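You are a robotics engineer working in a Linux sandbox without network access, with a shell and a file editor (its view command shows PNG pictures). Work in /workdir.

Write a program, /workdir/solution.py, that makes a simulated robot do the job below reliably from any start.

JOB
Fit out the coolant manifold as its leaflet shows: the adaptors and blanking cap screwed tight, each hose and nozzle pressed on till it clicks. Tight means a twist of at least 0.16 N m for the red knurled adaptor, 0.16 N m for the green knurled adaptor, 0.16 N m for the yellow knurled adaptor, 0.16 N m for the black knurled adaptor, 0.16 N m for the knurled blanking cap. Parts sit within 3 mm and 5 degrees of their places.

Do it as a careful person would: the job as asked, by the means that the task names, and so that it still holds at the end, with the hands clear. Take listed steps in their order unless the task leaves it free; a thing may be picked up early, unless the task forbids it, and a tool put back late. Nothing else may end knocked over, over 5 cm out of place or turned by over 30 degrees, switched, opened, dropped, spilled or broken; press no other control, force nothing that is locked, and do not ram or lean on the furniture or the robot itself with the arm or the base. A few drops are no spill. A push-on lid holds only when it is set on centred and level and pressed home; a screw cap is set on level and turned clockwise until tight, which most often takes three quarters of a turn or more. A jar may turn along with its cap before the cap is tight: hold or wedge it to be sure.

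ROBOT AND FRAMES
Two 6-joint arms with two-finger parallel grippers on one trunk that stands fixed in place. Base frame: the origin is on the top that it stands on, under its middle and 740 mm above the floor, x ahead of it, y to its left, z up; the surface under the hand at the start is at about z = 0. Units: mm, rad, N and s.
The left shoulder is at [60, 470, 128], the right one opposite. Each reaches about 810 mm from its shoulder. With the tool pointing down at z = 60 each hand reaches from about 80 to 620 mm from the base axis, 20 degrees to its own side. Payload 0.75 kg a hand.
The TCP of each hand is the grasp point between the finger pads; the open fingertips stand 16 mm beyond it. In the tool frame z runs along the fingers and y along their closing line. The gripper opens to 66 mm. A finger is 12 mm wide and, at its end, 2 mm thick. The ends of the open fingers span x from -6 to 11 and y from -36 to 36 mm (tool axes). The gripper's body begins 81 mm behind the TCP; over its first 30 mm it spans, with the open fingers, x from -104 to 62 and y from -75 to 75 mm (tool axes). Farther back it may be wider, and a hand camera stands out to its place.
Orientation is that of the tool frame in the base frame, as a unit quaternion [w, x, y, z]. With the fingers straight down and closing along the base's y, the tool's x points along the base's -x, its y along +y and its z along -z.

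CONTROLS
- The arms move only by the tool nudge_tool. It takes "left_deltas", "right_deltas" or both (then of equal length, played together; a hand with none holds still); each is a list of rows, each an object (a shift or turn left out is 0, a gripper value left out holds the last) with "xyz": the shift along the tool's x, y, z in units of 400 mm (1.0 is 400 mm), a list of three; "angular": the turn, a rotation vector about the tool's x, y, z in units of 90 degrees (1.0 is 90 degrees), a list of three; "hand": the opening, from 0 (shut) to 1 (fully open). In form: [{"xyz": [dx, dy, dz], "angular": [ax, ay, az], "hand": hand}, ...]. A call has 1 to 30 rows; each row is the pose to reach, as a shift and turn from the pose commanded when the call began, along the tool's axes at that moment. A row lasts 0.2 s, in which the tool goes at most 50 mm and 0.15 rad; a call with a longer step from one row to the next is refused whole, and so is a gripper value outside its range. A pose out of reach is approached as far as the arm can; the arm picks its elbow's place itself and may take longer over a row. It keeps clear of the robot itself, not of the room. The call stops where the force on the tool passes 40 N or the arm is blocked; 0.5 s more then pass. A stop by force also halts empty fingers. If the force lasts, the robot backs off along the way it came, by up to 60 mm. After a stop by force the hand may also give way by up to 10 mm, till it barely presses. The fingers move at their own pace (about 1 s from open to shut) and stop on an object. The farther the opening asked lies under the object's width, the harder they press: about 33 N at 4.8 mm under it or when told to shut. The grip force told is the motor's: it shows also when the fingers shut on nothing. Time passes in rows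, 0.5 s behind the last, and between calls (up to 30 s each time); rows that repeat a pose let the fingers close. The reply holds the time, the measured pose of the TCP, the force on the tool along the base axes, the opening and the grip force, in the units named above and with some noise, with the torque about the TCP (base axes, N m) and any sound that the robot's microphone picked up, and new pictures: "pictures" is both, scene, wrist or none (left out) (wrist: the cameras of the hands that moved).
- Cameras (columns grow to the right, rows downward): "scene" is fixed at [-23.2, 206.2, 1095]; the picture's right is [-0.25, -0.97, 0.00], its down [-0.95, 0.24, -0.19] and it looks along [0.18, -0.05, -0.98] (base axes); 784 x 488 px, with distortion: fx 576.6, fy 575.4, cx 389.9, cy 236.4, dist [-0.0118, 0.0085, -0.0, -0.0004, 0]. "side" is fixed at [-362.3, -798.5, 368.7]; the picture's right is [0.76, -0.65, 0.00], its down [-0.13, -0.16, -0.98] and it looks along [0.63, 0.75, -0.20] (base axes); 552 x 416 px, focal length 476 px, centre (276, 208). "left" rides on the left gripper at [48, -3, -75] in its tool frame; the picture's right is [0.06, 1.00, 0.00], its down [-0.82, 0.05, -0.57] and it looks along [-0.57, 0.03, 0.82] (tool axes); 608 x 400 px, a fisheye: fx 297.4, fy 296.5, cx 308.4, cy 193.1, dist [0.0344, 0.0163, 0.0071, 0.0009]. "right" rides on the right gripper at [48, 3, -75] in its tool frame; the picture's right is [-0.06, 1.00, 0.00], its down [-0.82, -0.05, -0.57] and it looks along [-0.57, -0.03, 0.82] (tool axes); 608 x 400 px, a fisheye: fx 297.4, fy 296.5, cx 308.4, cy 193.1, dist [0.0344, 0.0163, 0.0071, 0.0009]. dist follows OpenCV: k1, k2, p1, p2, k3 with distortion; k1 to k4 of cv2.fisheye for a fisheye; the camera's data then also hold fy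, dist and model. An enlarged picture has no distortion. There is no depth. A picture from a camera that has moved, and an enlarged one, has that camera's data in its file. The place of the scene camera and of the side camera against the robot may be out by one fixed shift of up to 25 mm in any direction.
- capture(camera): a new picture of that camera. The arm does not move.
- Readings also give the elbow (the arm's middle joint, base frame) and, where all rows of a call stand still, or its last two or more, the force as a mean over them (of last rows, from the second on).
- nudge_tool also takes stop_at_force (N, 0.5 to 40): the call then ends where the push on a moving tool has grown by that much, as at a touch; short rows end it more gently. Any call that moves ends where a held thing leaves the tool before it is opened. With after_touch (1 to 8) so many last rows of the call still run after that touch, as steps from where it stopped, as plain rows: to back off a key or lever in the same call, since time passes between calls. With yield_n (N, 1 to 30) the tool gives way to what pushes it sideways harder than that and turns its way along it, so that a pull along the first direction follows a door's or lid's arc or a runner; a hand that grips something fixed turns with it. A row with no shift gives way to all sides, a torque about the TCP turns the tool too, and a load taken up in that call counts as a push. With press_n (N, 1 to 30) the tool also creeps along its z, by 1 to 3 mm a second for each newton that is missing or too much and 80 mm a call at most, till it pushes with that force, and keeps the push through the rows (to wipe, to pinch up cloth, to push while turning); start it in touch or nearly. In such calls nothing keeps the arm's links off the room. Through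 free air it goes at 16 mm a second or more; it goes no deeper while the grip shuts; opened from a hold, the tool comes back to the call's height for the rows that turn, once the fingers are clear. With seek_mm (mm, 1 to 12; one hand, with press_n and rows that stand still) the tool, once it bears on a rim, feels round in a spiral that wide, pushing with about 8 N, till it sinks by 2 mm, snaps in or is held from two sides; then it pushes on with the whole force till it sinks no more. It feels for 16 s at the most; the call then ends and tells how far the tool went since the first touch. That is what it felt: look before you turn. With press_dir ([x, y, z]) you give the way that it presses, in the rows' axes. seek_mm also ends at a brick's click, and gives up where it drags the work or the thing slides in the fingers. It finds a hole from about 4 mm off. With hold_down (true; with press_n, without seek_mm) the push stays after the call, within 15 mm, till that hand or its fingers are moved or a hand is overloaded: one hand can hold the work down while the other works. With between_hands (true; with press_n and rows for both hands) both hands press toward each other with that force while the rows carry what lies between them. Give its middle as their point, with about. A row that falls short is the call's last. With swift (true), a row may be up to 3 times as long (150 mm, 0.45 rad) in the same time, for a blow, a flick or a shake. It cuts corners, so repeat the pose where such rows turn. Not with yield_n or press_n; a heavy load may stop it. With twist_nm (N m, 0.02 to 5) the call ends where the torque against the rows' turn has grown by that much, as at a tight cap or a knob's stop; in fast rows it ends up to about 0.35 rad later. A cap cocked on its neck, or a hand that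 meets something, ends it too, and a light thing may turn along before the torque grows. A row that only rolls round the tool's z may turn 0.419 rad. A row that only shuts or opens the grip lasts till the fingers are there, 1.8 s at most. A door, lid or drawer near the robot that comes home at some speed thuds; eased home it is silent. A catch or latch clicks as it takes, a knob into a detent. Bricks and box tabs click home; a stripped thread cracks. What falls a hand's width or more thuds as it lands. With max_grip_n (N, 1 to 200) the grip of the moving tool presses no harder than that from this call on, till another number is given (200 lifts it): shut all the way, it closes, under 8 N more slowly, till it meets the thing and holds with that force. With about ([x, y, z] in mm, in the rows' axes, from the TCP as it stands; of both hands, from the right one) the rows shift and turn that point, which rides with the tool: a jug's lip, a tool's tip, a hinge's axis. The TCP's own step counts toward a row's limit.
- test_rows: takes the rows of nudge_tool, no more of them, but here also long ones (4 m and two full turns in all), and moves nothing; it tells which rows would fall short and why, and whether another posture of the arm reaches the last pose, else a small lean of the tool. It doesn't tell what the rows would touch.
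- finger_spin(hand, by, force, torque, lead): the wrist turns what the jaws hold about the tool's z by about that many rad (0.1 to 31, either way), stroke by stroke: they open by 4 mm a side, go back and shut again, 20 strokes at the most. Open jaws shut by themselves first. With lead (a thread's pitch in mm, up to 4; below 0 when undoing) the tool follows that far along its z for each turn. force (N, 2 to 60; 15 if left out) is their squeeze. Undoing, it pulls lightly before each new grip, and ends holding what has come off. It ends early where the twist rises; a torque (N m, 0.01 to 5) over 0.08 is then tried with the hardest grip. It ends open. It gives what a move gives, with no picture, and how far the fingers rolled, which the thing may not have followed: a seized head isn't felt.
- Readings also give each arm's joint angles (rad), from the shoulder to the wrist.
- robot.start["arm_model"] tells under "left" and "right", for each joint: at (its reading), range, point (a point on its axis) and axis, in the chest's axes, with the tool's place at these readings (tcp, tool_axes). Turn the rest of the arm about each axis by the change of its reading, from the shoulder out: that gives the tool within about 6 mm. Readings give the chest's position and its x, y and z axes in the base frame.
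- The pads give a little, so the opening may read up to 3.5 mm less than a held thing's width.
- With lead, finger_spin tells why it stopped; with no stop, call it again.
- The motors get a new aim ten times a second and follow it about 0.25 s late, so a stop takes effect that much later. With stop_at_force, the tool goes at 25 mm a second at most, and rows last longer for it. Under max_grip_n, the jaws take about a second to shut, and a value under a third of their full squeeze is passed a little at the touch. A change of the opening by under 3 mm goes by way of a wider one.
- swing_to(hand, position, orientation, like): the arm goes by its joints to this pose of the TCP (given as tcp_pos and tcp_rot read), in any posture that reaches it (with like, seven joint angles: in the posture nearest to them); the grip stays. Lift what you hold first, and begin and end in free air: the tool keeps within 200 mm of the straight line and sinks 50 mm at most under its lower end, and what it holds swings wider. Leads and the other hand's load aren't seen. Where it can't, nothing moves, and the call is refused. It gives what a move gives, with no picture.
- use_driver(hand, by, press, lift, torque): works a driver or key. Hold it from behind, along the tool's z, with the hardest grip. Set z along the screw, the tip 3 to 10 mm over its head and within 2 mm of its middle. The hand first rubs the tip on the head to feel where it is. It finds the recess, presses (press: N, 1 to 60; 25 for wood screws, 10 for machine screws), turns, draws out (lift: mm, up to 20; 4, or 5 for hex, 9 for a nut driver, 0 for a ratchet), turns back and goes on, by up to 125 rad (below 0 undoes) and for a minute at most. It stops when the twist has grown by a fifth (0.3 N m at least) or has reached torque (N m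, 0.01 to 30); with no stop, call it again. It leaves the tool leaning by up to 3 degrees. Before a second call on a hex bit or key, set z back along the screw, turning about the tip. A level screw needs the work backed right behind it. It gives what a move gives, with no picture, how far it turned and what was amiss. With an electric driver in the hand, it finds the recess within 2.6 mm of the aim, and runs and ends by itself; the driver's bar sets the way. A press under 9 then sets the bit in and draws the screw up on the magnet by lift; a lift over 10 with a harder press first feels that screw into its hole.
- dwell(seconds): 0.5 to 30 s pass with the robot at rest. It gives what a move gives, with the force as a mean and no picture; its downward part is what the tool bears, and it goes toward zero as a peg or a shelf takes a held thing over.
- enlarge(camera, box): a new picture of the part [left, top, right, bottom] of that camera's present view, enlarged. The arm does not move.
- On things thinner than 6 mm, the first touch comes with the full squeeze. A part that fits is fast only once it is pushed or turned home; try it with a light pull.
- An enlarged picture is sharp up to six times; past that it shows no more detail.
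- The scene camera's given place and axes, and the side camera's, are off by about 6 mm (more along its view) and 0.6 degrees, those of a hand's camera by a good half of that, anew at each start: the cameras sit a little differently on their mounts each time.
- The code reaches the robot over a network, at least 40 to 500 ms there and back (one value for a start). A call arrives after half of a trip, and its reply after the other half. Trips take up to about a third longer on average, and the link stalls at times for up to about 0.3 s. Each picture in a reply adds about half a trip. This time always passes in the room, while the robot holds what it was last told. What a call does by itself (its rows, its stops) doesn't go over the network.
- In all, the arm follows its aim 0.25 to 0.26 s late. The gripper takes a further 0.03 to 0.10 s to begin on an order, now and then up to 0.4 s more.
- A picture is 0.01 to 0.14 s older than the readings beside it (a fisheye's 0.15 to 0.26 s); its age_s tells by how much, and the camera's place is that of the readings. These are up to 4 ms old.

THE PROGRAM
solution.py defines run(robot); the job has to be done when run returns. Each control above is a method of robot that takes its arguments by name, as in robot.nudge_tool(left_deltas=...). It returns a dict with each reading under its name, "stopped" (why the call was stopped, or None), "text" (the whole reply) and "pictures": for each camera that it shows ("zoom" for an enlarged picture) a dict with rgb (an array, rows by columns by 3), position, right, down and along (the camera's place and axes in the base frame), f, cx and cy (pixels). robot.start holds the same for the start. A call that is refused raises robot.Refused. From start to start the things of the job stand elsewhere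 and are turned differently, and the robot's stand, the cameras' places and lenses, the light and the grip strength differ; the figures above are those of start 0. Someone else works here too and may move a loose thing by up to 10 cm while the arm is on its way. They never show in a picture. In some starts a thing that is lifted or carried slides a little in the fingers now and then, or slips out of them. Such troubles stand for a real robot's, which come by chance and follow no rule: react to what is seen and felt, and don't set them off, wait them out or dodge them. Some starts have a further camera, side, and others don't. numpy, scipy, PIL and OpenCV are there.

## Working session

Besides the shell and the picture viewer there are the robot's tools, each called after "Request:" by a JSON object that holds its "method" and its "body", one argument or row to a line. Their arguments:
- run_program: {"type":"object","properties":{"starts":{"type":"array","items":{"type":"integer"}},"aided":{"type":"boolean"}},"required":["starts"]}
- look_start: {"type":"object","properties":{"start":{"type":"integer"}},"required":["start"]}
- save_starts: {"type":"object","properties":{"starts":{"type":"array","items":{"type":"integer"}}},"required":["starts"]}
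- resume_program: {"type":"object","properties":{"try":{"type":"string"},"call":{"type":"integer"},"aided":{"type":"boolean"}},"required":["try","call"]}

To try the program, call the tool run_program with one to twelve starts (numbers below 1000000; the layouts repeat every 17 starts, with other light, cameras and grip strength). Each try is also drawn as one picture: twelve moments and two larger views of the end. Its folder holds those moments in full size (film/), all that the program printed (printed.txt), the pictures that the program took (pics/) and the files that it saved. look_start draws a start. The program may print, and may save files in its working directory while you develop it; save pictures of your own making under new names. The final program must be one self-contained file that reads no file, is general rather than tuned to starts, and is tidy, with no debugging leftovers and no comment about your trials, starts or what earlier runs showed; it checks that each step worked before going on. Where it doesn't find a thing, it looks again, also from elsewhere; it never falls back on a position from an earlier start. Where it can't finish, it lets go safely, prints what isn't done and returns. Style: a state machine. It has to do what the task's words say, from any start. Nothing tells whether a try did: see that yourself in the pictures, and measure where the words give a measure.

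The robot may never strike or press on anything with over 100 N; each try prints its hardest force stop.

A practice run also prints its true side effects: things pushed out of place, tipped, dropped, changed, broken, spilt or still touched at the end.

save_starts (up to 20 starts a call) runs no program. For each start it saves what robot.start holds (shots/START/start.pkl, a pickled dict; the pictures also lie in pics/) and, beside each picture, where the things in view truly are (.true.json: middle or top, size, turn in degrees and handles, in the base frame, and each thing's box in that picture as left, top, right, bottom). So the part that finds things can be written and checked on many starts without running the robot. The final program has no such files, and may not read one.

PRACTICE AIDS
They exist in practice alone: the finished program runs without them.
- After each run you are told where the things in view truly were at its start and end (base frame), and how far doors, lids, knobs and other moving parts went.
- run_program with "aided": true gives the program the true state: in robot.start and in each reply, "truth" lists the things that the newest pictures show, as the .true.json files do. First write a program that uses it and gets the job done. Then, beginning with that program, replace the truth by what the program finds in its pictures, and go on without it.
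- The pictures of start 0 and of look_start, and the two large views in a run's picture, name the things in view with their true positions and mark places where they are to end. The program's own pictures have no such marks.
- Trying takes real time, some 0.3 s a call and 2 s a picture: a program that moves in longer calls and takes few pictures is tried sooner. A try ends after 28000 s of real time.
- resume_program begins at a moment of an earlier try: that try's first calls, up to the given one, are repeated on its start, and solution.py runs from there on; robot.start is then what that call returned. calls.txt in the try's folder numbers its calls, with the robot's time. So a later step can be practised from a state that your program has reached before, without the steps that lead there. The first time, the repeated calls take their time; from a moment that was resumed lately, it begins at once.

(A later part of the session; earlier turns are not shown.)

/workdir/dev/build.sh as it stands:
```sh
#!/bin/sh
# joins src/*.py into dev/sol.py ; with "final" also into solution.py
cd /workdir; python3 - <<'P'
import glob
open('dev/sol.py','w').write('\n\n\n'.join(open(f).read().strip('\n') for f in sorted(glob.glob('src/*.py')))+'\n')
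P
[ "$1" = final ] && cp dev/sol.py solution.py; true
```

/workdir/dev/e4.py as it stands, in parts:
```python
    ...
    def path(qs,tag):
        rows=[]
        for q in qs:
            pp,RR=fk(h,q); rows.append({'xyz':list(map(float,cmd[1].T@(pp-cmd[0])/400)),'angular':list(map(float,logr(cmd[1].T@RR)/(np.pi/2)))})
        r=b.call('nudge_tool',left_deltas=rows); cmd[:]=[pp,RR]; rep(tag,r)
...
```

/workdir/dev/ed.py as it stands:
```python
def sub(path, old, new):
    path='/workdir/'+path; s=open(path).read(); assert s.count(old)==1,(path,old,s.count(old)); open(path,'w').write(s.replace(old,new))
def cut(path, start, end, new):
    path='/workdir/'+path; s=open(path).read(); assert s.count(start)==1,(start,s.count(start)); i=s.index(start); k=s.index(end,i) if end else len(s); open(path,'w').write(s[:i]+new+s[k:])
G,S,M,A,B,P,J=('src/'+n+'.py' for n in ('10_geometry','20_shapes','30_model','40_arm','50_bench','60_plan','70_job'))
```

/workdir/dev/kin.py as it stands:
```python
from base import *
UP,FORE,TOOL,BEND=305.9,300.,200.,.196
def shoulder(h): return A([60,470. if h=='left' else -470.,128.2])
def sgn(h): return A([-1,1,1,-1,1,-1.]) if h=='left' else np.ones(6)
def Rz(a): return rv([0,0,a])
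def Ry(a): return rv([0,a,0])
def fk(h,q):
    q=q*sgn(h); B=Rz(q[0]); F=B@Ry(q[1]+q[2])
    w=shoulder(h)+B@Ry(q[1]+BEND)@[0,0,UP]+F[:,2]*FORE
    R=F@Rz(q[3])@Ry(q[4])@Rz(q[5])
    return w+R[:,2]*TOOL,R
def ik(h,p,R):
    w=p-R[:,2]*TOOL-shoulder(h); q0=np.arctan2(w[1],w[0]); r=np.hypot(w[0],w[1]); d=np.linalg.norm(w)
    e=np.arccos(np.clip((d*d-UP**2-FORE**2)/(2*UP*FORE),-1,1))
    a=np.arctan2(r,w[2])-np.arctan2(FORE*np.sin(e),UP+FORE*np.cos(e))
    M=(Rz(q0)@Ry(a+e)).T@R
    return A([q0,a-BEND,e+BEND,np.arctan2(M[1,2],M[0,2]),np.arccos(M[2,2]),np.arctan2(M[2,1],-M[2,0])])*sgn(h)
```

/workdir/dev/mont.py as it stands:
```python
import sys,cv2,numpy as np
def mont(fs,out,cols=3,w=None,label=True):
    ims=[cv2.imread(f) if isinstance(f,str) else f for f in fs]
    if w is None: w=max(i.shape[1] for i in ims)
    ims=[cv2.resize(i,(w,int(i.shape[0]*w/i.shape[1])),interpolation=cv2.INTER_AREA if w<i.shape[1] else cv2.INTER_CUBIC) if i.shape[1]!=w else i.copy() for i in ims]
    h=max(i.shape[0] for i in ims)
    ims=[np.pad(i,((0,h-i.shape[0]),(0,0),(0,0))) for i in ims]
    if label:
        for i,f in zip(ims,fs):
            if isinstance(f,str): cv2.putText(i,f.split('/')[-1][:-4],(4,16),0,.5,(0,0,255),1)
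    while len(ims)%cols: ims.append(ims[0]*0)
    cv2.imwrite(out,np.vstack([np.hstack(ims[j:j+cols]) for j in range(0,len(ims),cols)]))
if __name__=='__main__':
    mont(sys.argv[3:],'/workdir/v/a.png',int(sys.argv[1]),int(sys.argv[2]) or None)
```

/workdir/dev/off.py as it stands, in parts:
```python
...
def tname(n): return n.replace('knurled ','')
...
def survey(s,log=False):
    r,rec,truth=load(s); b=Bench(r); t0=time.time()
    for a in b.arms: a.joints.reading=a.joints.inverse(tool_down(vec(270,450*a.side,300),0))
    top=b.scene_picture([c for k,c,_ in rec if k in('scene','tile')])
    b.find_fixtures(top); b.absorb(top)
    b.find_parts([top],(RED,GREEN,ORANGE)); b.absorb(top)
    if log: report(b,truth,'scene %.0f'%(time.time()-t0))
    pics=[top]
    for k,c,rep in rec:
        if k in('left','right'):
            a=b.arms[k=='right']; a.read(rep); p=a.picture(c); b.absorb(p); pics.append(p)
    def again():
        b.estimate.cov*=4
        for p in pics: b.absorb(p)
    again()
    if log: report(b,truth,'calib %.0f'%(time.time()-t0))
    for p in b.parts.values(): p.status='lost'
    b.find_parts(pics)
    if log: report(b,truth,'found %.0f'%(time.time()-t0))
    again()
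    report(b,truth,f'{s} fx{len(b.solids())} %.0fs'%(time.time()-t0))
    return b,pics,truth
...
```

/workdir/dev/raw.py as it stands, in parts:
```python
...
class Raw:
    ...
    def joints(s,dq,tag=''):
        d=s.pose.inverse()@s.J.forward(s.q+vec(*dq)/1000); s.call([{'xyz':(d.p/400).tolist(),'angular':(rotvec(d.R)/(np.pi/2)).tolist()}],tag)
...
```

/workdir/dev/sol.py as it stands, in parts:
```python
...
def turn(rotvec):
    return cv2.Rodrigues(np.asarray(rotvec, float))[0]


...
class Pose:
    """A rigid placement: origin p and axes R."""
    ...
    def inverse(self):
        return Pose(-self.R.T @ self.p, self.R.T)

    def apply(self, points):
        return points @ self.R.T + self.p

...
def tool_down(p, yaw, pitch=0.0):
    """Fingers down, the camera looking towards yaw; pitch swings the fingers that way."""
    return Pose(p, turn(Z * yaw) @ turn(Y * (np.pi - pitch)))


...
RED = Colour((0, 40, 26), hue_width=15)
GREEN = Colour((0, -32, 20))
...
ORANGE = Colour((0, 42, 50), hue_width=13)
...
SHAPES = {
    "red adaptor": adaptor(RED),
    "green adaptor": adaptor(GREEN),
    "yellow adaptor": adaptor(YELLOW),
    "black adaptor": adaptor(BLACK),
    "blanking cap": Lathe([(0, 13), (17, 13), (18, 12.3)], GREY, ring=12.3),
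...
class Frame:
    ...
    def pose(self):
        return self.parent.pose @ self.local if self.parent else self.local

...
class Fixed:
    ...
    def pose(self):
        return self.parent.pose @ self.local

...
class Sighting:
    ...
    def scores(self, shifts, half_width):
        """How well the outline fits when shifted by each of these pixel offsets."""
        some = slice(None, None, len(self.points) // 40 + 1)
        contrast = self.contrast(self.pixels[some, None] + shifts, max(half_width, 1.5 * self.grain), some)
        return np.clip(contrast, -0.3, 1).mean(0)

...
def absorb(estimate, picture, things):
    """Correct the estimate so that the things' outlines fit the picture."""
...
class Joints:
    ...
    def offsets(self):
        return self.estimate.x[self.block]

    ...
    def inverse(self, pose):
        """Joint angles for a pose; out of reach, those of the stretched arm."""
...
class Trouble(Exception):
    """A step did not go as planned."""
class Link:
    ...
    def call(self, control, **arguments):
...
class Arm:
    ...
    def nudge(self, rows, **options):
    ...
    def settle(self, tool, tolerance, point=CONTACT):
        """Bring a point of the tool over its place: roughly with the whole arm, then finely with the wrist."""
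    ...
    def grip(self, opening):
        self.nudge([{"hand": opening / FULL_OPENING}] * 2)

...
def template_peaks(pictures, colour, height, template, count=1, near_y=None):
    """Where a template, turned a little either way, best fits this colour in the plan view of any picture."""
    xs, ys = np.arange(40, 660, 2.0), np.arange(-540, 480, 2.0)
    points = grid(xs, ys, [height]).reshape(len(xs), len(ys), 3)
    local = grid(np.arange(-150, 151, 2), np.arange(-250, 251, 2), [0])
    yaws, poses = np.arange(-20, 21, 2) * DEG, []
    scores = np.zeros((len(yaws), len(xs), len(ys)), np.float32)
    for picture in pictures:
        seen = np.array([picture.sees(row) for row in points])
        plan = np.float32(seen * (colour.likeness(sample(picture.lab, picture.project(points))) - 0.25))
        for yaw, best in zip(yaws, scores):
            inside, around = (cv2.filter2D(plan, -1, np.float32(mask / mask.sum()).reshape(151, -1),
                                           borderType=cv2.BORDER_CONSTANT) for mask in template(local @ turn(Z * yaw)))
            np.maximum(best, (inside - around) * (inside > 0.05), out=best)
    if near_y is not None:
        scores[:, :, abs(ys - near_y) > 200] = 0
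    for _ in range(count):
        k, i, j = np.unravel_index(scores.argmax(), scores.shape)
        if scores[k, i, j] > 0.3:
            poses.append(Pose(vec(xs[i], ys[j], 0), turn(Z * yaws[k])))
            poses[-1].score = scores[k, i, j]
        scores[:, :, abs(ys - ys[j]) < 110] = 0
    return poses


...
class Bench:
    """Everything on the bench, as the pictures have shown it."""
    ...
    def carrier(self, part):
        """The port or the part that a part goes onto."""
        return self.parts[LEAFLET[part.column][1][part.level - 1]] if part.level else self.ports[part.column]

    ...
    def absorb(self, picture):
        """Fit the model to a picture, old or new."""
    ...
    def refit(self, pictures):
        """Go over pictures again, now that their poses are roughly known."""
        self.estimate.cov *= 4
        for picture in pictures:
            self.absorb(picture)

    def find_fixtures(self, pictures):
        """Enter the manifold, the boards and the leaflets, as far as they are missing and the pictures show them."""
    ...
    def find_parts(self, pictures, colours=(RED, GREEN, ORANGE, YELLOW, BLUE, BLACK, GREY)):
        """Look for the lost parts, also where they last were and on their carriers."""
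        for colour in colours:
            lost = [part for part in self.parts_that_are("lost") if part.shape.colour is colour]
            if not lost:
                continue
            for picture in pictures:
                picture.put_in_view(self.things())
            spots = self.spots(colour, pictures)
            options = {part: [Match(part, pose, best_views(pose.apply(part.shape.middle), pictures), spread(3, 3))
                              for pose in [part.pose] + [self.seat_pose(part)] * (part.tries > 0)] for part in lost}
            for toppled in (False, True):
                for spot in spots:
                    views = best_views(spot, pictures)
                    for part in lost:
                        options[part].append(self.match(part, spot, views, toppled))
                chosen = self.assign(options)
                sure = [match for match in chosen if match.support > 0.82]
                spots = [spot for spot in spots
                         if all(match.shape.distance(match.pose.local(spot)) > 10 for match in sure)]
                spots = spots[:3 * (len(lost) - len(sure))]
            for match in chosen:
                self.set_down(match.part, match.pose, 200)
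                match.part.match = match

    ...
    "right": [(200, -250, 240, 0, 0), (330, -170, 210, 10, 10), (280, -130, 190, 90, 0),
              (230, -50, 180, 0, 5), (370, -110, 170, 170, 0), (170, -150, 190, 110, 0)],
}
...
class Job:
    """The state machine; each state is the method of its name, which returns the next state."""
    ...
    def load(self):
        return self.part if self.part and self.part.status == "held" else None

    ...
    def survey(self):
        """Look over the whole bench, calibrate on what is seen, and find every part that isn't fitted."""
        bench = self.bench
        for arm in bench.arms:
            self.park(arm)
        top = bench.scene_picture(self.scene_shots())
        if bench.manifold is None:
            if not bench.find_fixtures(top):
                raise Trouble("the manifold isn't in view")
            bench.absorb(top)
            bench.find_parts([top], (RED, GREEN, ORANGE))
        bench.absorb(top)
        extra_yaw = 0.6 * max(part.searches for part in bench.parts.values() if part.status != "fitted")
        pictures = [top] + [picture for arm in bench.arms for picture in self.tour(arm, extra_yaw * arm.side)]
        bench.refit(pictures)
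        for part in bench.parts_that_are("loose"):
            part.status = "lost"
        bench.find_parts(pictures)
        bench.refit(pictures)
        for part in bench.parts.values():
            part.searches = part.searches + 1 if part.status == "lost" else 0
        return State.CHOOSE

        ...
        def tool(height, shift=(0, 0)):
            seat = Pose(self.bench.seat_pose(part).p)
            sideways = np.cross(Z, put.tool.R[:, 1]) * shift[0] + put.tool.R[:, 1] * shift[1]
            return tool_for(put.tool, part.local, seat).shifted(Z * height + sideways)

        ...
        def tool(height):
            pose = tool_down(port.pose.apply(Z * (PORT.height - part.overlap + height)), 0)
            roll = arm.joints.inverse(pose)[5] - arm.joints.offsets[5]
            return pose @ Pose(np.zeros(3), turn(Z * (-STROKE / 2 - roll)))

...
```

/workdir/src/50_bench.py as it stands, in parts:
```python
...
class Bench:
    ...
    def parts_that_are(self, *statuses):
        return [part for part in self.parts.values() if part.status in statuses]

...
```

```bash
cd /workdir; cat > dev/strokes.py <<'P'
# prints the screw strokes of runs: z at grip, z after the stroke, z after the roll back, turn
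import sys,pickle,glob,numpy as np
for run in sys.argv[1:]:
    M=pickle.load(open(run+'/moves.pkl','rb')); line=''; last=-99
    for i,(n,h,kw,r) in enumerate(M):
        if 'twist_nm' in kw:
            z=lambda k: M[k][3].get(h+'_tcp_pos',[0,0,np.nan])[2] if k<len(M) else np.nan
            q=lambda k: M[k][3][h+'_joint angles'][6]
            if n-last>16: print(line); line=f'{run[-7:]} {n} {h[0]} z0={z(i-1):.0f}:'; z0=z(i-1)
            last=n; d=np.linalg.norm(np.subtract(r[h+'_tcp_pos'],M[i-1][3][h+'_tcp_pos'])[:2])
            line+=f"  [{z(i-1)-z0:.1f} {z(i)-z0:.1f} {z(i+1)-z0:.1f} {z(i+2)-z0:.1f} t{abs(q(i)-q(i-1)):.1f} d{d:.0f}{'S' if r['stopped'] else ''}]"
    print(line)
P
python3 dev/strokes.py runs/031_start*; grep -n "SCREW\|TROUBLE\|turned" runs/031_start35/log.txt | cut -c1-160 | head -30
```

```text
start35 86 l z0=64:  [0.0 -1.4 -1.3 -5.1 t5.2 d2]  [-5.0 -6.4 -6.4 -7.9 t5.2 d1]  [-8.6 -10.1 -10.7 -11.8 t5.2 d0]  [-4.7 -5.6 -5.6 -5.6 t3.5 d3S]
start35 156 l z0=62:  [0.0 -1.2 -1.6 -3.8 t5.2 d0]  [-4.1 -5.1 -5.6 -6.8 t5.2 d2]  [-7.8 -10.1 -10.0 -11.7 t5.2 d0]
start35 224 l z0=60:  [0.0 -2.9 -2.8 -2.7 t4.0 d5S]  [-2.2 -2.9 -2.8 -1.6 t1.5 d16S]
start35 282 l z0=63:  [0.0 -1.7 -1.6 -1.6 t1.0 d1S]  [-1.1 -1.1 -1.1 71.3 t2.5 d19S]
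start35 335 l z0=65:  [0.0 -3.1 -3.0 68.8 t2.0 d19S]
start35 420 l z0=63:  [0.0 -1.4 -3.5 -7.7 t5.2 d1]  [1.0 -0.3 0.0 -0.6 t5.2 d2]  [1.7 0.5 0.2 -3.5 t5.2 d1]  [-3.6 -5.3 -5.2 -5.3 t3.4 d8S]
start35 488 r z0=61:  [0.0 -1.7 -2.9 -5.0 t5.2 d0]  [-5.4 -6.7 -6.7 -6.7 t5.2 d2]  [-0.1 -1.8 -1.8 -2.5 t5.2 d2]  [-1.2 -4.3 -4.5 -6.5 t5.2 d6]  [-2.5 -2.7 -2.8 -2.8 t0.1 d6S]
start35 565 r z0=60:  [0.0 -1.3 -1.9 -3.2 t5.2 d0]  [-3.4 -4.8 -5.6 -6.0 t5.2 d0]  [-3.7 -5.1 -5.2 -4.7 t5.2 d2]  [-4.7 -6.0 -5.9 -5.9 t4.0 d4S]  [3.0 1.7 1.9 74.5 t2.2 d19S]

start39 115 l z0=62:  [0.0 -1.3 -2.0 -4.6 t5.2 d0]  [-5.5 -6.7 -8.0 -10.0 t5.2 d1]  [1.8 0.4 0.6 0.6 t5.2 d0]  [0.5 -0.5 -0.4 -0.4 t3.2 d8S]
start39 186 l z0=63:  [0.0 -1.6 -2.0 -4.7 t5.2 d1]  [-4.8 -6.3 -6.5 -9.0 t5.2 d1]  [-0.1 -1.6 -1.6 -1.6 t5.2 d1]  [-1.6 -3.1 -3.0 -3.0 t3.3 d6S]
start39 308 l z0=65:  [0.0 -1.4 -3.2 -5.3 t5.2 d1]  [-5.4 -6.8 -8.2 -10.0 t5.2 d1]  [-2.4 -3.7 -3.5 -3.4 t5.2 d1]  [-1.2 -2.3 -2.5 -2.5 t3.3 d9S]
start39 374 l z0=67:  [0.0 -1.7 -4.5 -8.6 t5.2 d2]  [-9.5 -10.8 -11.7 -12.4 t5.2 d0]  [-5.9 -9.4 -9.3 -12.2 t5.2 d2]  [-4.2 -5.8 -5.4 -5.3 t3.2 d7S]
start39 449 r z0=65:  [0.0 -1.3 -2.4 -3.5 t5.2 d2]  [-3.7 -5.8 -8.1 -10.7 t5.2 d1]  [-1.1 -2.6 -3.3 -2.8 t5.2 d1]  [-2.4 -4.1 -3.8 -3.7 t3.4 d8S]

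start42 122 l z0=60:  [0.0 -0.9 -0.9 -0.2 t5.2 d1]  [-0.1 -1.5 -1.4 -2.7 t5.2 d0]  [-2.6 -4.2 -4.1 -7.1 t5.2 d0]  [-0.1 -2.1 -2.1 -2.1 t3.7 d8S]
start42 182 l z0=64:  [0.0 -1.1 -1.1 -5.6 t5.2 d1]  [-6.2 -7.7 -7.7 -10.2 t5.2 d0]  [-0.4 -1.8 -1.9 -2.7 t5.2 d0]  [-2.9 -4.0 -4.0 -4.0 t3.5 d2S]
start42 260 l z0=63:  [0.0 -1.3 -0.4 -5.6 t5.2 d1]  [-5.8 -7.2 -6.6 -10.2 t5.2 d0]  [-4.4 -5.6 -5.1 -5.7 t5.2 d1]  [-5.7 -7.3 -7.3 -7.2 t3.8 d3S]
start42 325 r z0=63:  [0.0 -1.4 -1.7 -3.5 t5.2 d0]  [4.2 2.8 2.7 3.5 t5.2 d1]  [3.2 1.4 -1.1 -5.6 t5.2 d1]  [4.4 3.3 3.3 3.3 t3.2 d0S]
start42 412 r z0=64:  [0.0 -1.2 -2.2 -4.6 t5.2 d0]  [2.8 1.6 2.0 3.3 t5.2 d2]  [0.9 0.0 -0.4 -2.7 t5.2 d1]  [-2.7 -4.2 -4.2 -4.2 t3.6 d6S]

start43 84 l z0=62:  [0.0 -1.4 -1.4 -2.2 t5.2 d1]  [-2.4 -3.5 -3.6 -4.5 t5.2 d1]  [-4.7 -6.1 -8.0 -8.8 t5.2 d0]  [-0.6 -1.7 -1.9 -1.8 t3.6 d1S]
start43 145 l z0=64:  [0.0 -1.3 -1.4 -1.6 t5.2 d1]  [-1.8 -3.1 -3.2 -4.0 t5.2 d2]  [-4.2 -5.6 -5.5 -5.7 t5.2 d0]  [-5.7 -6.7 -6.6 -6.6 t3.2 d2S]
start43 208 l z0=60:  [0.0 -1.3 -2.7 -4.3 t5.2 d0]  [1.4 0.1 0.5 0.5 t5.2 d1]  [0.8 -0.6 -1.0 -3.2 t5.2 d0]  [-3.7 -4.7 -4.7 -4.7 t3.5 d6S]
start43 273 l z0=66:  [0.0 -0.9 -1.1 -1.8 t5.2 d0]  [-1.8 -4.0 -8.0 -10.2 t5.2 d1]  [-4.5 -5.5 -5.5 -5.7 t5.2 d0]  [-5.8 -7.3 -7.5 -7.4 t3.3 d7S]
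start43 389 r z0=64:  [0.0 -1.6 -1.5 -5.4 t5.2 d2]  [-6.6 -8.1 -8.0 -10.9 t5.2 d2]  [-0.7 -2.0 -1.9 -1.7 t5.2 d2]  [-1.2 -2.2 -2.5 -2.4 t3.4 d8S]

start44 79 l z0=66:  [0.0 -1.5 -1.5 -4.4 t5.2 d0]  [-5.5 -6.9 -7.0 -8.2 t5.2 d0]  [-8.6 -9.9 -10.7 -11.1 t5.2 d0]  [-11.3 -12.1 -12.1 -12.1 t3.6 d1S]
start44 156 l z0=64:  [0.0 -1.3 -1.9 -4.8 t5.2 d0]  [-5.5 -6.8 -9.5 -9.9 t5.2 d0]  [-4.3 -5.7 -6.3 -7.2 t5.2 d0]  [-7.8 -9.3 -8.8 -8.7 t3.5 d5S]
start44 230 l z0=64:  [0.0 -1.5 -5.5 -6.7 t5.2 d1]  [-0.6 -1.7 -2.5 -3.3 t5.2 d1]  [-4.1 -4.9 -5.0 -5.5 t5.2 d1]  [-5.8 -6.5 -6.4 -6.4 t3.4 d1S]
start44 302 r z0=64:  [0.0 -1.4 -1.4 -4.3 t5.2 d2]  [-4.6 -5.9 -5.7 -8.6 t5.2 d1]  [-3.4 -4.6 -4.5 -4.2 t5.2 d2]  [-4.3 -5.6 -5.7 -5.7 t3.2 d1S]
start44 402 r z0=64:  [0.0 -1.3 -1.2 -5.2 t5.2 d1]  [-1.5 -2.6 -2.5 -5.5 t5.2 d1]  [-5.7 -7.0 -6.9 -10.6 t5.2 d2]  [-1.5 -2.4 -2.4 -2.3 t3.3 d6S]

start45 111 l z0=61:  [0.0 -1.2 -1.9 -2.9 t5.2 d0]  [-3.2 -4.0 -4.5 -6.1 t5.2 d1]  [1.7 0.6 0.5 0.5 t5.2 d0]  [0.3 -1.2 -1.4 -1.4 t3.5 d2S]
start45 176 l z0=62:  [0.0 -1.0 -2.0 -4.5 t5.2 d1]  [-4.5 -5.7 -5.9 -7.6 t5.2 d1]  [0.1 -1.0 -1.0 -0.7 t5.2 d1]  [-0.8 -2.8 -3.0 -2.9 t3.9 d2S]
start45 246 l z0=59:  [0.0 -1.2 -1.3 -2.6 t5.2 d1]  [-3.3 -4.6 -4.6 -6.5 t5.2 d0]  [0.0 -1.4 -1.2 -1.0 t5.2 d1]  [-1.0 -2.6 -2.6 -2.6 t3.3 d6S]
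start45 311 l z0=62:  [0.0 -1.3 -1.3 -5.0 t5.2 d2]  [-5.8 -7.3 -9.1 -10.6 t5.2 d1]  [-0.9 -2.5 -3.4 -4.1 t5.2 d0]  [-2.8 -3.6 -3.7 -3.7 t3.4 d6S]
start45 427 l z0=64:  [0.0 -1.3 -1.2 -6.4 t5.2 d0]  [-6.4 -7.6 -7.5 -9.4 t5.2 d0]  [-5.5 -6.7 -6.5 -6.1 t5.2 d1]  [-5.7 -6.6 -6.5 -6.5 t3.4 d1S]
24:[77 142] SCREW red adaptor
32:[108 197]  turned 19.1
54:[147 238] SCREW green adaptor
61:[171 285] TROUBLE stopped in row 6 (left hand): the arm was blocked (hand on something outside); the commanded pose is now the measured one
67:[210 356] SCREW green adaptor
75:[233 426] TROUBLE stopped in row 4 (left hand): the force on the tool passed its limit at 45 N (the readings are from after the stop); the commanded pose is 
81:[272 497] SCREW green adaptor
88:[287 555] TROUBLE stopped in row 9 (left hand): the held thing left the tool; the commanded pose is now the measured one
94:[326 625] SCREW green adaptor
98:[335 674] TROUBLE stopped in row 8 (left hand): the held thing left the tool; the commanded pose is now the measured one
124:[412 812] SCREW blanking cap
131:[439 864]  turned 19.0
156:[477 901] SCREW yellow adaptor
165:[516 976]  turned 20.9
189:[555 1031] SCREW black adaptor
195:[583 1093]  turned 19.5
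199:[584 1093] SCREW green adaptor
204:[594 1113] TROUBLE stopped in row 7 (left hand): the force on the tool passed its limit at 41 N (the readings are from after the stop); the commanded pose i
```

```bash
cd /workdir; cat > /tmp/tq.py <<'P'
import sys,pickle,glob,numpy as np
for run in sys.argv[1:]:
    M=pickle.load(open(run+'/moves.pkl','rb')); line=''; last=-99
    for i,(n,h,kw,r) in enumerate(M):
        if 'twist_nm' in kw:
            T=lambda k: M[k][3].get(h+'_ft_torque',[0,0,np.nan])[2] if k<len(M) else np.nan
            q=lambda k: M[k][3][h+'_joint angles'][6]
            if n-last>16: print(line); line=f'{run[-7:]} {n} {h[0]}:'
            last=n; d=np.linalg.norm(np.subtract(r[h+'_tcp_pos'],M[i-1][3][h+'_tcp_pos'])[:2])
            line+=f"  [{T(i-1):.2f} {T(i):.2f} {T(i+1):.2f} t{abs(q(i)-q(i-1)):.1f} d{d:.0f} g{r[h+'_grasp_force']:.0f}{'S' if r['stopped'] else ''}]"
    print(line)
P
python3 /tmp/tq.py runs/031_start*; grep -h "torque" runs/031_start{35,39}/log.txt | cut -c1-200 | head; grep -n "twist\|torque" runs/031_start35/calls.txt | head -3 | cut -c1-300
```

```text
start35 86 l:  [0.03 -0.01 0.00 t5.2 d2 g24]  [-0.04 0.02 0.01 t5.2 d1 g24]  [0.02 0.07 0.02 t5.2 d0 g24]  [0.03 -0.01 -0.02 t3.5 d3 g24S]
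start35 156 l:  [-0.03 0.04 -0.01 t5.2 d0 g24]  [-0.01 0.04 0.02 t5.2 d2 g24]  [0.03 0.05 -0.02 t5.2 d0 g24]
start35 224 l:  [0.02 -0.05 0.02 t4.0 d5 g24S]  [-0.02 -0.05 0.02 t1.5 d16 g24S]
start35 282 l:  [0.03 -0.11 -0.02 t1.0 d1 g24S]  [0.00 0.02 0.00 t2.5 d19 g19S]
start35 335 l:  [0.02 0.00 0.03 t2.0 d19 g16S]
start35 420 l:  [0.00 0.00 -0.03 t5.2 d1 g24]  [0.00 0.04 0.06 t5.2 d2 g24]  [-0.03 0.03 0.03 t5.2 d1 g24]  [-0.02 -0.32 -0.05 t3.4 d8 g24S]
start35 488 r:  [0.01 0.02 -0.01 t5.2 d0 g24]  [0.01 0.02 -0.03 t5.2 d2 g24]  [0.02 0.05 0.06 t5.2 d2 g24]  [0.03 0.25 -0.02 t5.2 d6 g24]  [0.05 -0.14 0.00 t0.1 d6 g24S]
start35 565 r:  [0.03 0.05 0.02 t5.2 d0 g24]  [0.05 0.07 -0.02 t5.2 d0 g24]  [-0.01 0.06 0.02 t5.2 d2 g24]  [0.04 -0.14 0.02 t4.0 d4 g24S]  [0.04 0.01 0.03 t2.2 d19 g19S]

start39 115 l:  [0.02 0.02 0.04 t5.2 d0 g30]  [-0.01 0.01 0.04 t5.2 d1 g30]  [-0.02 0.03 0.01 t5.2 d0 g30]  [0.01 -0.27 -0.03 t3.2 d8 g30S]
start39 186 l:  [-0.03 0.03 -0.02 t5.2 d1 g30]  [-0.02 0.01 -0.01 t5.2 d1 g30]  [0.00 0.01 0.09 t5.2 d1 g30]  [0.05 -0.29 0.01 t3.3 d6 g30S]
start39 308 l:  [0.02 0.06 0.02 t5.2 d1 g30]  [-0.02 -0.02 0.01 t5.2 d1 g30]  [0.01 0.08 0.05 t5.2 d1 g30]  [0.04 -0.34 -0.02 t3.3 d9 g30S]
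start39 374 l:  [0.02 0.02 0.02 t5.2 d2 g30]  [-0.03 0.02 0.00 t5.2 d0 g30]  [-0.04 -0.01 0.01 t5.2 d2 g30]  [0.01 -0.20 -0.03 t3.2 d7 g30S]
start39 449 r:  [0.04 0.03 0.02 t5.2 d2 g30]  [-0.02 0.01 0.03 t5.2 d1 g30]  [0.03 0.03 -0.02 t5.2 d1 g30]  [-0.02 -0.17 0.01 t3.4 d8 g30S]

start42 122 l:  [0.04 0.00 0.00 t5.2 d1 g24]  [0.01 0.06 -0.03 t5.2 d0 g24]  [0.01 0.05 -0.07 t5.2 d0 g24]  [-0.01 -0.15 -0.03 t3.7 d8 g24S]
start42 182 l:  [0.01 0.00 -0.05 t5.2 d1 g24]  [0.05 0.06 0.02 t5.2 d0 g24]  [-0.02 0.02 0.04 t5.2 d0 g24]  [-0.03 -0.28 -0.04 t3.5 d2 g24S]
start42 260 l:  [0.03 0.05 0.02 t5.2 d1 g24]  [0.01 0.06 -0.01 t5.2 d0 g24]  [-0.04 -0.01 -0.01 t5.2 d1 g24]  [-0.03 -0.29 0.00 t3.8 d3 g24S]
start42 325 r:  [-0.02 0.02 -0.05 t5.2 d0 g24]  [0.00 0.05 0.04 t5.2 d1 g24]  [-0.03 0.00 0.02 t5.2 d1 g25]  [-0.02 -0.12 -0.03 t3.2 d0 g24S]
start42 412 r:  [-0.01 0.05 -0.02 t5.2 d0 g24]  [-0.06 -0.02 0.04 t5.2 d2 g24]  [0.05 0.04 -0.02 t5.2 d1 g24]  [0.02 -0.32 0.02 t3.6 d6 g24S]

start43 84 l:  [0.02 -0.01 0.04 t5.2 d1 g33]  [0.01 0.01 0.00 t5.2 d1 g33]  [0.00 0.08 0.00 t5.2 d0 g34]  [0.02 -0.20 -0.03 t3.6 d1 g33S]
start43 145 l:  [-0.01 0.01 0.02 t5.2 d1 g33]  [-0.01 0.01 0.01 t5.2 d2 g33]  [-0.04 0.00 -0.01 t5.2 d0 g33]  [-0.02 -0.13 -0.03 t3.2 d2 g33S]
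start43 208 l:  [-0.02 -0.03 0.03 t5.2 d0 g33]  [-0.01 -0.01 0.01 t5.2 d1 g33]  [0.03 0.07 0.03 t5.2 d0 g33]  [-0.03 -0.37 -0.02 t3.5 d6 g33S]
start43 273 l:  [0.02 0.02 0.01 t5.2 d0 g33]  [0.01 0.02 0.00 t5.2 d1 g33]  [0.03 0.00 0.08 t5.2 d0 g33]  [0.00 -0.37 -0.02 t3.3 d7 g33S]
start43 389 r:  [-0.01 0.02 0.00 t5.2 d2 g33]  [-0.06 -0.01 0.01 t5.2 d2 g33]  [-0.01 -0.01 -0.01 t5.2 d2 g32]  [0.05 -0.31 -0.03 t3.4 d8 g33S]

start44 79 l:  [0.00 0.03 0.02 t5.2 d0 g33]  [-0.02 0.03 0.03 t5.2 d0 g33]  [0.00 0.05 -0.01 t5.2 d0 g33]  [-0.02 -0.21 0.01 t3.6 d1 g32S]
start44 156 l:  [-0.01 0.01 0.00 t5.2 d0 g33]  [0.03 0.06 0.04 t5.2 d0 g33]  [0.01 0.10 -0.02 t5.2 d0 g33]  [0.05 -0.29 -0.05 t3.5 d5 g33S]
start44 230 l:  [-0.04 0.04 0.05 t5.2 d1 g33]  [-0.02 0.05 0.01 t5.2 d1 g33]  [0.00 0.04 0.01 t5.2 d1 g32]  [0.01 -0.08 -0.03 t3.4 d1 g32S]
start44 302 r:  [0.00 0.01 0.01 t5.2 d2 g33]  [-0.03 0.00 -0.03 t5.2 d1 g34]  [0.02 0.06 -0.04 t5.2 d2 g33]  [0.01 -0.13 -0.01 t3.2 d1 g33S]
start44 402 r:  [0.02 -0.02 -0.01 t5.2 d1 g33]  [0.01 -0.05 -0.01 t5.2 d1 g33]  [-0.03 0.02 0.01 t5.2 d2 g33]  [0.05 -0.12 0.02 t3.3 d6 g33S]

start45 111 l:  [0.03 0.02 -0.01 t5.2 d0 g33]  [0.03 -0.02 0.05 t5.2 d1 g33]  [0.00 0.00 -0.02 t5.2 d0 g33]  [-0.01 -0.21 -0.03 t3.5 d2 g33S]
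start45 176 l:  [0.03 0.01 -0.04 t5.2 d1 g33]  [0.02 0.05 0.05 t5.2 d1 g33]  [-0.05 -0.03 -0.02 t5.2 d1 g33]  [0.02 -0.14 -0.06 t3.9 d2 g33S]
start45 246 l:  [0.01 -0.01 -0.01 t5.2 d1 g33]  [-0.07 0.07 -0.01 t5.2 d0 g33]  [-0.02 0.01 0.01 t5.2 d1 g33]  [0.02 -0.29 -0.04 t3.3 d6 g33S]
start45 311 l:  [0.01 0.02 -0.01 t5.2 d2 g33]  [-0.02 0.07 0.02 t5.2 d1 g33]  [0.01 0.02 0.07 t5.2 d0 g33]  [0.02 -0.34 -0.06 t3.4 d6 g33S]
start45 427 l:  [0.01 0.06 -0.05 t5.2 d0 g34]  [-0.03 0.08 0.01 t5.2 d0 g33]  [0.00 -0.01 0.02 t5.2 d1 g33]  [0.00 -0.18 0.01 t3.4 d1 g33S]
[105 193]    reply stopped in row 12 (left hand): the torque grew by the amount asked; the com 
[224 411]    reply stopped in row 13 (left hand): the torque grew by the amount asked; the com 
[230 420]    reply stopped in row 6 (left hand): the torque grew by the amount asked; the comm 
[282 547]    reply stopped in row 5 (left hand): the torque grew by the amount asked; the comm 
[436 860]    reply stopped in row 12 (left hand): the torque grew by the amount asked; the com 
[513 971]    reply stopped in row 3 (right hand): the torque grew by the amount asked; the com 
[580 1088]    reply stopped in row 13 (right hand): the torque grew by the amount asked; the co 
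[139 253]    reply stopped in row 11 (left hand): the torque grew by the amount asked; the com 
[202 351]    reply stopped in row 11 (left hand): the torque grew by the amount asked; the com 
[323 580]    reply stopped in row 12 (left hand): the torque grew by the amount asked; the com 
```

```bash
cd /workdir; python3 - <<'P'
import sys; sys.path.insert(0,'dev')
import spy,glob; from sol import *
for s in (39,42,43,44,45,35):
  print(s)
  rows={}
  for f in sorted(glob.glob(f'runs/031_start{s}/state*.gz')):
    job,truth=spy.load(f)
    for n in list(SHAPES)[:5]:
        if n in truth: rows.setdefault(n,[]).append((truth[n]['centre'][2],truth[n].get('turn')))
  if s==39: print(truth['red adaptor'])
  for n,v in rows.items(): print('  ',n,[x for i,x in enumerate(v) if i==0 or x!=v[i-1]])
P
sed -n 1,12p runs/031_start39/printed.txt; ls dev; sed -n 1,60p dev/mech.py
```

```text
39
{'name': 'red knurled adaptor', 'centre': [335.0, 178.0, 58.0], 'size': [26.0, 26.0, 31.0], 'yaw': 61.0, 'tilt': 0, 'foot_top_z': [42.0, 73.0]}
   red adaptor [(16.0, None), (58.0, None)]
   green adaptor [(16.0, None), (58.0, None)]
   yellow adaptor [(16.0, None), (58.0, None)]
   black adaptor [(16.0, None), (58.0, None)]
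   blanking cap [(9.0, None), (51.0, None)]
42
   red adaptor [(28.0, None), (58.0, None)]
   green adaptor [(16.0, None), (58.0, None)]
   yellow adaptor [(16.0, None), (58.0, None)]
   black adaptor [(16.0, None), (58.0, None)]
   blanking cap [(12.0, None), (51.0, None)]
43
   red adaptor [(28.0, None), (58.0, None)]
   green adaptor [(16.0, None), (58.0, None)]
   yellow adaptor [(16.0, None), (58.0, None)]
   black adaptor [(16.0, None), (58.0, None)]
   blanking cap [(9.0, None), (51.0, None)]
44
   red adaptor [(16.0, None), (58.0, None)]
   green adaptor [(16.0, None), (58.0, None)]
   yellow adaptor [(13.0, None), (58.0, None)]
   black adaptor [(16.0, None), (58.0, None)]
   blanking cap [(9.0, None), (51.0, None)]
45
   red adaptor [(16.0, None), (58.0, None)]
   green adaptor [(16.0, None), (58.0, None)]
   yellow adaptor [(16.0, None), (58.0, None)]
   black adaptor [(16.0, None), (58.0, None)]
   blanking cap [(9.0, None), (51.0, None)]
35
   red adaptor [(16.0, None), (58.0, None)]
   green adaptor [(16.0, None), (58.0, None)]
   yellow adaptor [(16.0, None), (58.0, None)]
   black adaptor [(16.0, None), (58.0, None)]
   blanking cap [(9.0, None), (51.0, None)]
grasp, blanking cap: stopped in row 8 (left hand): the held thing left the tool; the commanded pose is now the
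grasp, stub nozzle: the fingers met something
approach, cone nozzle: the cone nozzle isn't where it was
calls 1058 t 1689.2 real 1898 fitted 13 clicks 11 pops 3 MB 268
__pycache__
an1.py
an2.py
an3.py
an4.py
an5.py
an6.py
an7.py
an8.py
base.py
build.sh
cache.py
collect.py
e1.py
e2.py
e3.py
e4.py
ed.py
jt.py
kin.py
mech.py
mkb.py
mont.py
off.py
offall.sh
raw.py
relook.py
sim.py
sol.py
spy.py
strokes.py
tops.py
vis0.py
why.py
import sys; sys.path.insert(0,'/workdir/dev')
from kin import *
np.set_printoptions(precision=1,suppress=True,linewidth=170)
OFF={'left':np.radians([-1.33,-.47,.26,3.3,.1,-3.6]),'right':np.radians([.62,.79,-.09,-1.67,-.56,4.07])}
LAG=A([0,-.02,-.006,0,0,0])
PORT=[A([334.9-.0015*54*(2-i),70.1+54*(2-i),0]) for i in range(5)]
class M:
    def __init__(s,robot):
        s.b=Bot(robot); s.cmd={}
        for h in OFF: s.anchor(h)
    def anchor(s,h): s.cmd[h]=s.q(h)+LAG
    def q(s,h): return ik(h,*s.b.pose(h))
    def true(s,h): return fk(h,s.q(h)+OFF[h])
    def play(s,h,qs,hand=None,**kw):
        while qs:
            p0,R0=fk(h,s.cmd[h]); rows=[]
            for q in qs[:25]:
                pp,RR=fk(h,q); rows.append({'xyz':list(map(float,R0.T@(pp-p0)/400)),'angular':list(map(float,logr(R0.T@RR)/(np.pi/2)))})
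                if hand is not None: rows[-1]['hand']=hand
            qs=qs[25:]; r=s.b.call('nudge_tool',**{h+'_deltas':rows},**({} if qs else kw)); s.cmd[h]=q
            if r['stopped']: print('STOP',r['stopped']); s.anchor(h); break
        return r
    def joint(s,h,q1,step=35,**kw):
        q0=s.cmd[h]; p0,R0=fk(h,q0); p,R=fk(h,q1)
        n=int(max(np.abs(q1-q0).max()/.09,np.linalg.norm(p-p0)/step,np.linalg.norm(logr(R0.T@R))/.11))+1
        return s.play(h,[q0+(q1-q0)*i/n for i in range(1,n+1)]+[q1],**kw)
    def go(s,h,p,R,**kw): return s.joint(h,ik(h,A(p,float),R)-OFF[h]+LAG,**kw)
    def fix(s,h,p,R,n=4,tol=.6):
        g=ik(h,A(p,float),R)-OFF[h]
        for i in range(n):
            e=s.true(h)[0]-p
            if np.hypot(*e[:2])<tol and abs(e[2])<2: break
            s.joint(h,s.cmd[h]+g-s.q(h))
        e=s.true(h); 0 and print('  fix',i,e[0]-p,np.degrees(logr(e[1]@R.T)))
    def line(s,h,d,step=10,**kw):
        p,R=fk(h,s.cmd[h]+OFF[h]); n=int(np.linalg.norm(d)/step)+1
        return s.play(h,[ik(h,p+A(d)*i/n,R)-OFF[h] for i in list(range(1,n+1))+[n]],**kw)
    def grip(s,h,w,**kw): return s.b.call('nudge_tool',**{h+'_deltas':[{'hand':w/66}]*2},**kw)
    def truth(s,name,cam='left'):
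        r=s.b.call('capture',camera=cam); t=[t for t in r['truth'] if name in t['name']]
        return t[0] if t else None
    def show(s,tag,h,name=None,cam=None):
        r=s.b.last; p,R=s.true(h)
        extra=[l for l in r['text'].split('\n') if not l.startswith(('left_','right_','chest','time','truth','Picture','picture','left joints','right joints'))]
        t=s.truth(name,cam or h) if name else None
        print(f'[{s.b.n}] {tag} t={r["time"]:.0f} tcp',p,'tilt',np.degrees(R[:2,2]),'F',r[h+'_force'],'T',r[h+'_ft_torque'],'op',r[h+'_opening'],r[h+'_grasp_force'],r['stopped'],' | '.join(extra)[:400],t and (t['centre'],t['tilt'],t['yaw']))
        return t
    def pick(s,h,N,xy,R,z,w=45,top=150):
        s.go(h,[*xy,top],R,hand=w/66); s.line(h,[0,0,z+50-top],20); s.fix(h,A([*xy,z+50.]),R); s.line(h,[0,0,-50])
        s.grip(h,0); s.line(h,[0,0,top-z],20); t=s.show('lifted',h,N)
        p,Rt=s.true(h); return Rt.T@(A(t['centre'])-p)
    def over(s,h,N,c,R,off,top=150):
        g=A(c,float)-R@off; s.go(h,[*g[:2],top],R); s.go(h,g,R,step=15); s.fix(h,g,R); s.show('gap',h,N)
    def press(s,h,N,f,n=12,**kw):
        r=s.b.call('nudge_tool',**{h+'_deltas':[{}]*n},press_n=f,**kw); s.show('press%d'%f,h,N); s.anchor(h); return r
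    def spin(s,h,N):
        for i in range(4):
            r=s.b.call('finger_spin',hand=h,by=12,lead=1.5,torque=.25); s.show('spin',h,N)
            if r['stopped']: break
        s.anchor(h)
```

```bash
cd /workdir; cat > dev/yaws.py <<'P'
# the true yaw of each screwed part while it sits on its port, look by look
import sys; sys.path.insert(0,'/workdir/dev')
import spy,glob; from sol import *
for run in sys.argv[1:]:
  rows={}; print(run)
  for f in sorted(glob.glob(run+'/look*.gz'))[:int(1e9)]:
    d=spy.load(f); job,truth=d[:2]
    for n in list(SHAPES)[:5]:
        if n in truth and 48<truth[n]['centre'][2]<64 and job.bench.parts[n].status in('seated','fitted'): rows.setdefault(n,[]).append((int(f[-7:-3]),truth[n]['centre'][2],truth[n]['yaw']))
    if any(p.level and p.status=='held' for p in job.bench.parts.values()) and len(job.bench.parts_that_are('fitted'))>5: break
  for n,v in rows.items():
    v=[x for i,x in enumerate(v) if i==0 or x[1:]!=v[i-1][1:]]; print('  ',n,v,'past',[round(-((x[2]-v[0][2]+180)%360-180)) for x in v[1:]])
P
python3 dev/yaws.py runs/031_start{35,39,42} > /tmp/a.txt & python3 dev/yaws.py runs/031_start{43,44,45} > /tmp/b.txt; wait; cat /tmp/a.txt /tmp/b.txt
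```

```text
runs/031_start35
   red adaptor [(77, 62.0, 60.0), (109, 58.0, 63.0)] past [-3]
   green adaptor [(147, 62.0, -156.0), (217, 58.0, 59.0), (278, 58.0, -155.0), (331, 58.0, -156.0), (379, 58.0, -155.0)] past [145, -1, 0, -1]
   blanking cap [(412, 55.0, 60.0), (440, 51.0, 63.0)] past [-3]
   yellow adaptor [(477, 62.0, -105.0), (517, 58.0, -85.0)] past [-20]
   black adaptor [(555, 62.0, 22.0), (584, 58.0, 26.0)] past [-4]
runs/031_start39
   red adaptor [(106, 62.0, 60.0), (143, 58.0, 61.0)] past [-1]
   green adaptor [(175, 62.0, -102.0), (206, 58.0, -101.0)] past [-1]
   blanking cap [(301, 55.0, 162.0), (327, 51.0, 163.0)] past [-1]
   yellow adaptor [(367, 62.0, -75.0), (398, 58.0, -74.0)] past [-1]
   black adaptor [(440, 62.0, -34.0), (471, 58.0, -34.0)] past [0]
runs/031_start42
   red adaptor [(113, 62.0, 171.0), (143, 58.0, 171.0)] past [0]
   green adaptor [(174, 62.0, -33.0), (205, 58.0, -33.0)] past [0]
   blanking cap [(248, 55.0, -43.0), (279, 51.0, -58.0)] past [15]
   yellow adaptor [(316, 62.0, -46.0), (344, 58.0, -47.0)] past [1]
   black adaptor [(402, 62.0, 80.0), (434, 58.0, 81.0)] past [-1]
runs/031_start43
   red adaptor [(76, 62.0, 92.0), (103, 58.0, 92.0)] past [0]
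   green adaptor [(137, 62.0, -7.0), (164, 58.0, 10.0)] past [-17]
   blanking cap [(198, 55.0, -151.0), (227, 51.0, -150.0)] past [-1]
   yellow adaptor [(263, 62.0, 68.0), (293, 58.0, 72.0)] past [-4]
   black adaptor [(379, 62.0, -45.0), (416, 58.0, -44.0)] past [-1]
runs/031_start44
   red adaptor [(72, 62.0, 54.0), (103, 58.0, 55.0)] past [-1]
   green adaptor [(145, 62.0, 64.0), (183, 58.0, 71.0)] past [-7]
   blanking cap [(219, 55.0, 125.0), (251, 51.0, 144.0)] past [-19]
   yellow adaptor [(291, 62.0, -101.0), (322, 58.0, -81.0)] past [-20]
   black adaptor [(393, 62.0, -165.0), (421, 58.0, -159.0)] past [-6]
runs/031_start45
   red adaptor [(103, 62.0, -56.0), (132, 58.0, -54.0)] past [-2]
   green adaptor [(169, 62.0, 62.0), (197, 58.0, 47.0)] past [15]
   blanking cap [(232, 55.0, 108.0), (267, 51.0, 110.0)] past [-2]
   yellow adaptor [(303, 62.0, 123.0), (334, 58.0, 123.0)] past [0]
   black adaptor [(420, 62.0, 117.0), (448, 58.0, 116.0)] past [1]
```

```bash
cd /workdir; cat > /tmp/e.py <<'P'
import sys; sys.path.insert(0,'/workdir/dev')
from ed import *
sub(J,'''        if bench.manifold is None:
            if not bench.find_fixtures(top):
                raise Trouble("the manifold isn't in view")
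            bench.absorb(top)
            bench.find_parts([top], (RED, GREEN, ORANGE))
''','''        if not bench.manifold:
            bench.find_fixtures([top])
            bench.absorb(top)
            bench.find_parts([top], (RED, GREEN, ORANGE))
''')
sub(J,'''        bench.refit(pictures)
        for part in bench.parts_that_are("loose"):
''','''        bench.refit(pictures)
        bench.find_fixtures(pictures)
        for part in bench.parts_that_are("loose"):
''')
sub(J,'''(370, -110, 170, 170, 0), (170, -150, 190, 110, 0)],''','''(370, -110, 170, 170, 0), (170, -150, 190, 110, 0), (250, -390, 270, 0, 0)],''')
sub(B,'''            if not lost:
                continue
''','''            if not lost or not self.manifold:
                continue
''')
sub(B,"            poses[-1].score = scores[k, i, j]\n","")
P
python3 /tmp/e.py; dev/build.sh; sed -i 's/b.find_fixtures(top)/b.find_fixtures([top])/' dev/off.py
cat > solution.py <<'P'
import sys; sys.path.insert(0,'/workdir/dev'); import spy, sol
from sol import *
def run(robot):
    fit_on=Bench.fit_on; box={}
    screw=Job.screw
    def screw2(job):
        box['job']=job; return screw(job)
    Job.screw=screw2
    def fit2(b,part):
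        job=box['job']; arm=job.arm
        def yaw():
            r=job.link.call('capture',camera=arm.name); t=[t for t in r['truth'] if spy.tname(t['name'])==part.name]; return t[0]['yaw'] if t else None
        def steps(sign,n,size):
            q0=arm.joints.reading[5]; p0=arm.tool.pose.p; out=[]
            for k in range(n):
                r=arm.nudge([{'angular':[0,0,sign*size/(np.pi/2)]}]*3)
                out.append('%.2f T%.2f y%s d%.0f'%(arm.joints.reading[5]-q0,r[arm.name+'_ft_torque'][2],yaw(),np.linalg.norm((arm.tool.pose.p-p0)[:2])))
            print('   ',' | '.join(out))
        def regrip():
            arm.grip(38); pose=tool_down(b.carrier(part).pose.apply(Z*26.5),0); roll=arm.joints.inverse(pose)[5]-arm.joints.offsets[5]
            arm.settle(pose@Pose(np.zeros(3),turn(Z*(arm.joints.reading[5]-roll))),0.9); arm.grip(0)
        print(part.name,'after stop',yaw(),'turned %.1f'%part.turned)
        regrip(); steps(1,10,.06); regrip(); steps(-1,9,.06); regrip(); steps(1,10,.06); arm.grip(38); print('end',yaw())
        fit_on(b,part)
    Bench.fit_on=fit2
    n=[0]
    def stop(job,s):
        n[0]+=s=='screw'; return n[0]>=2
    spy.run(robot,stop=stop,resume='/workdir/runs/031_start44/state0183.gz',keep=False)
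P
ls runs/031_start44/state01*
```

```text
runs/031_start44/state0103.gz
runs/031_start44/state0183.gz
```

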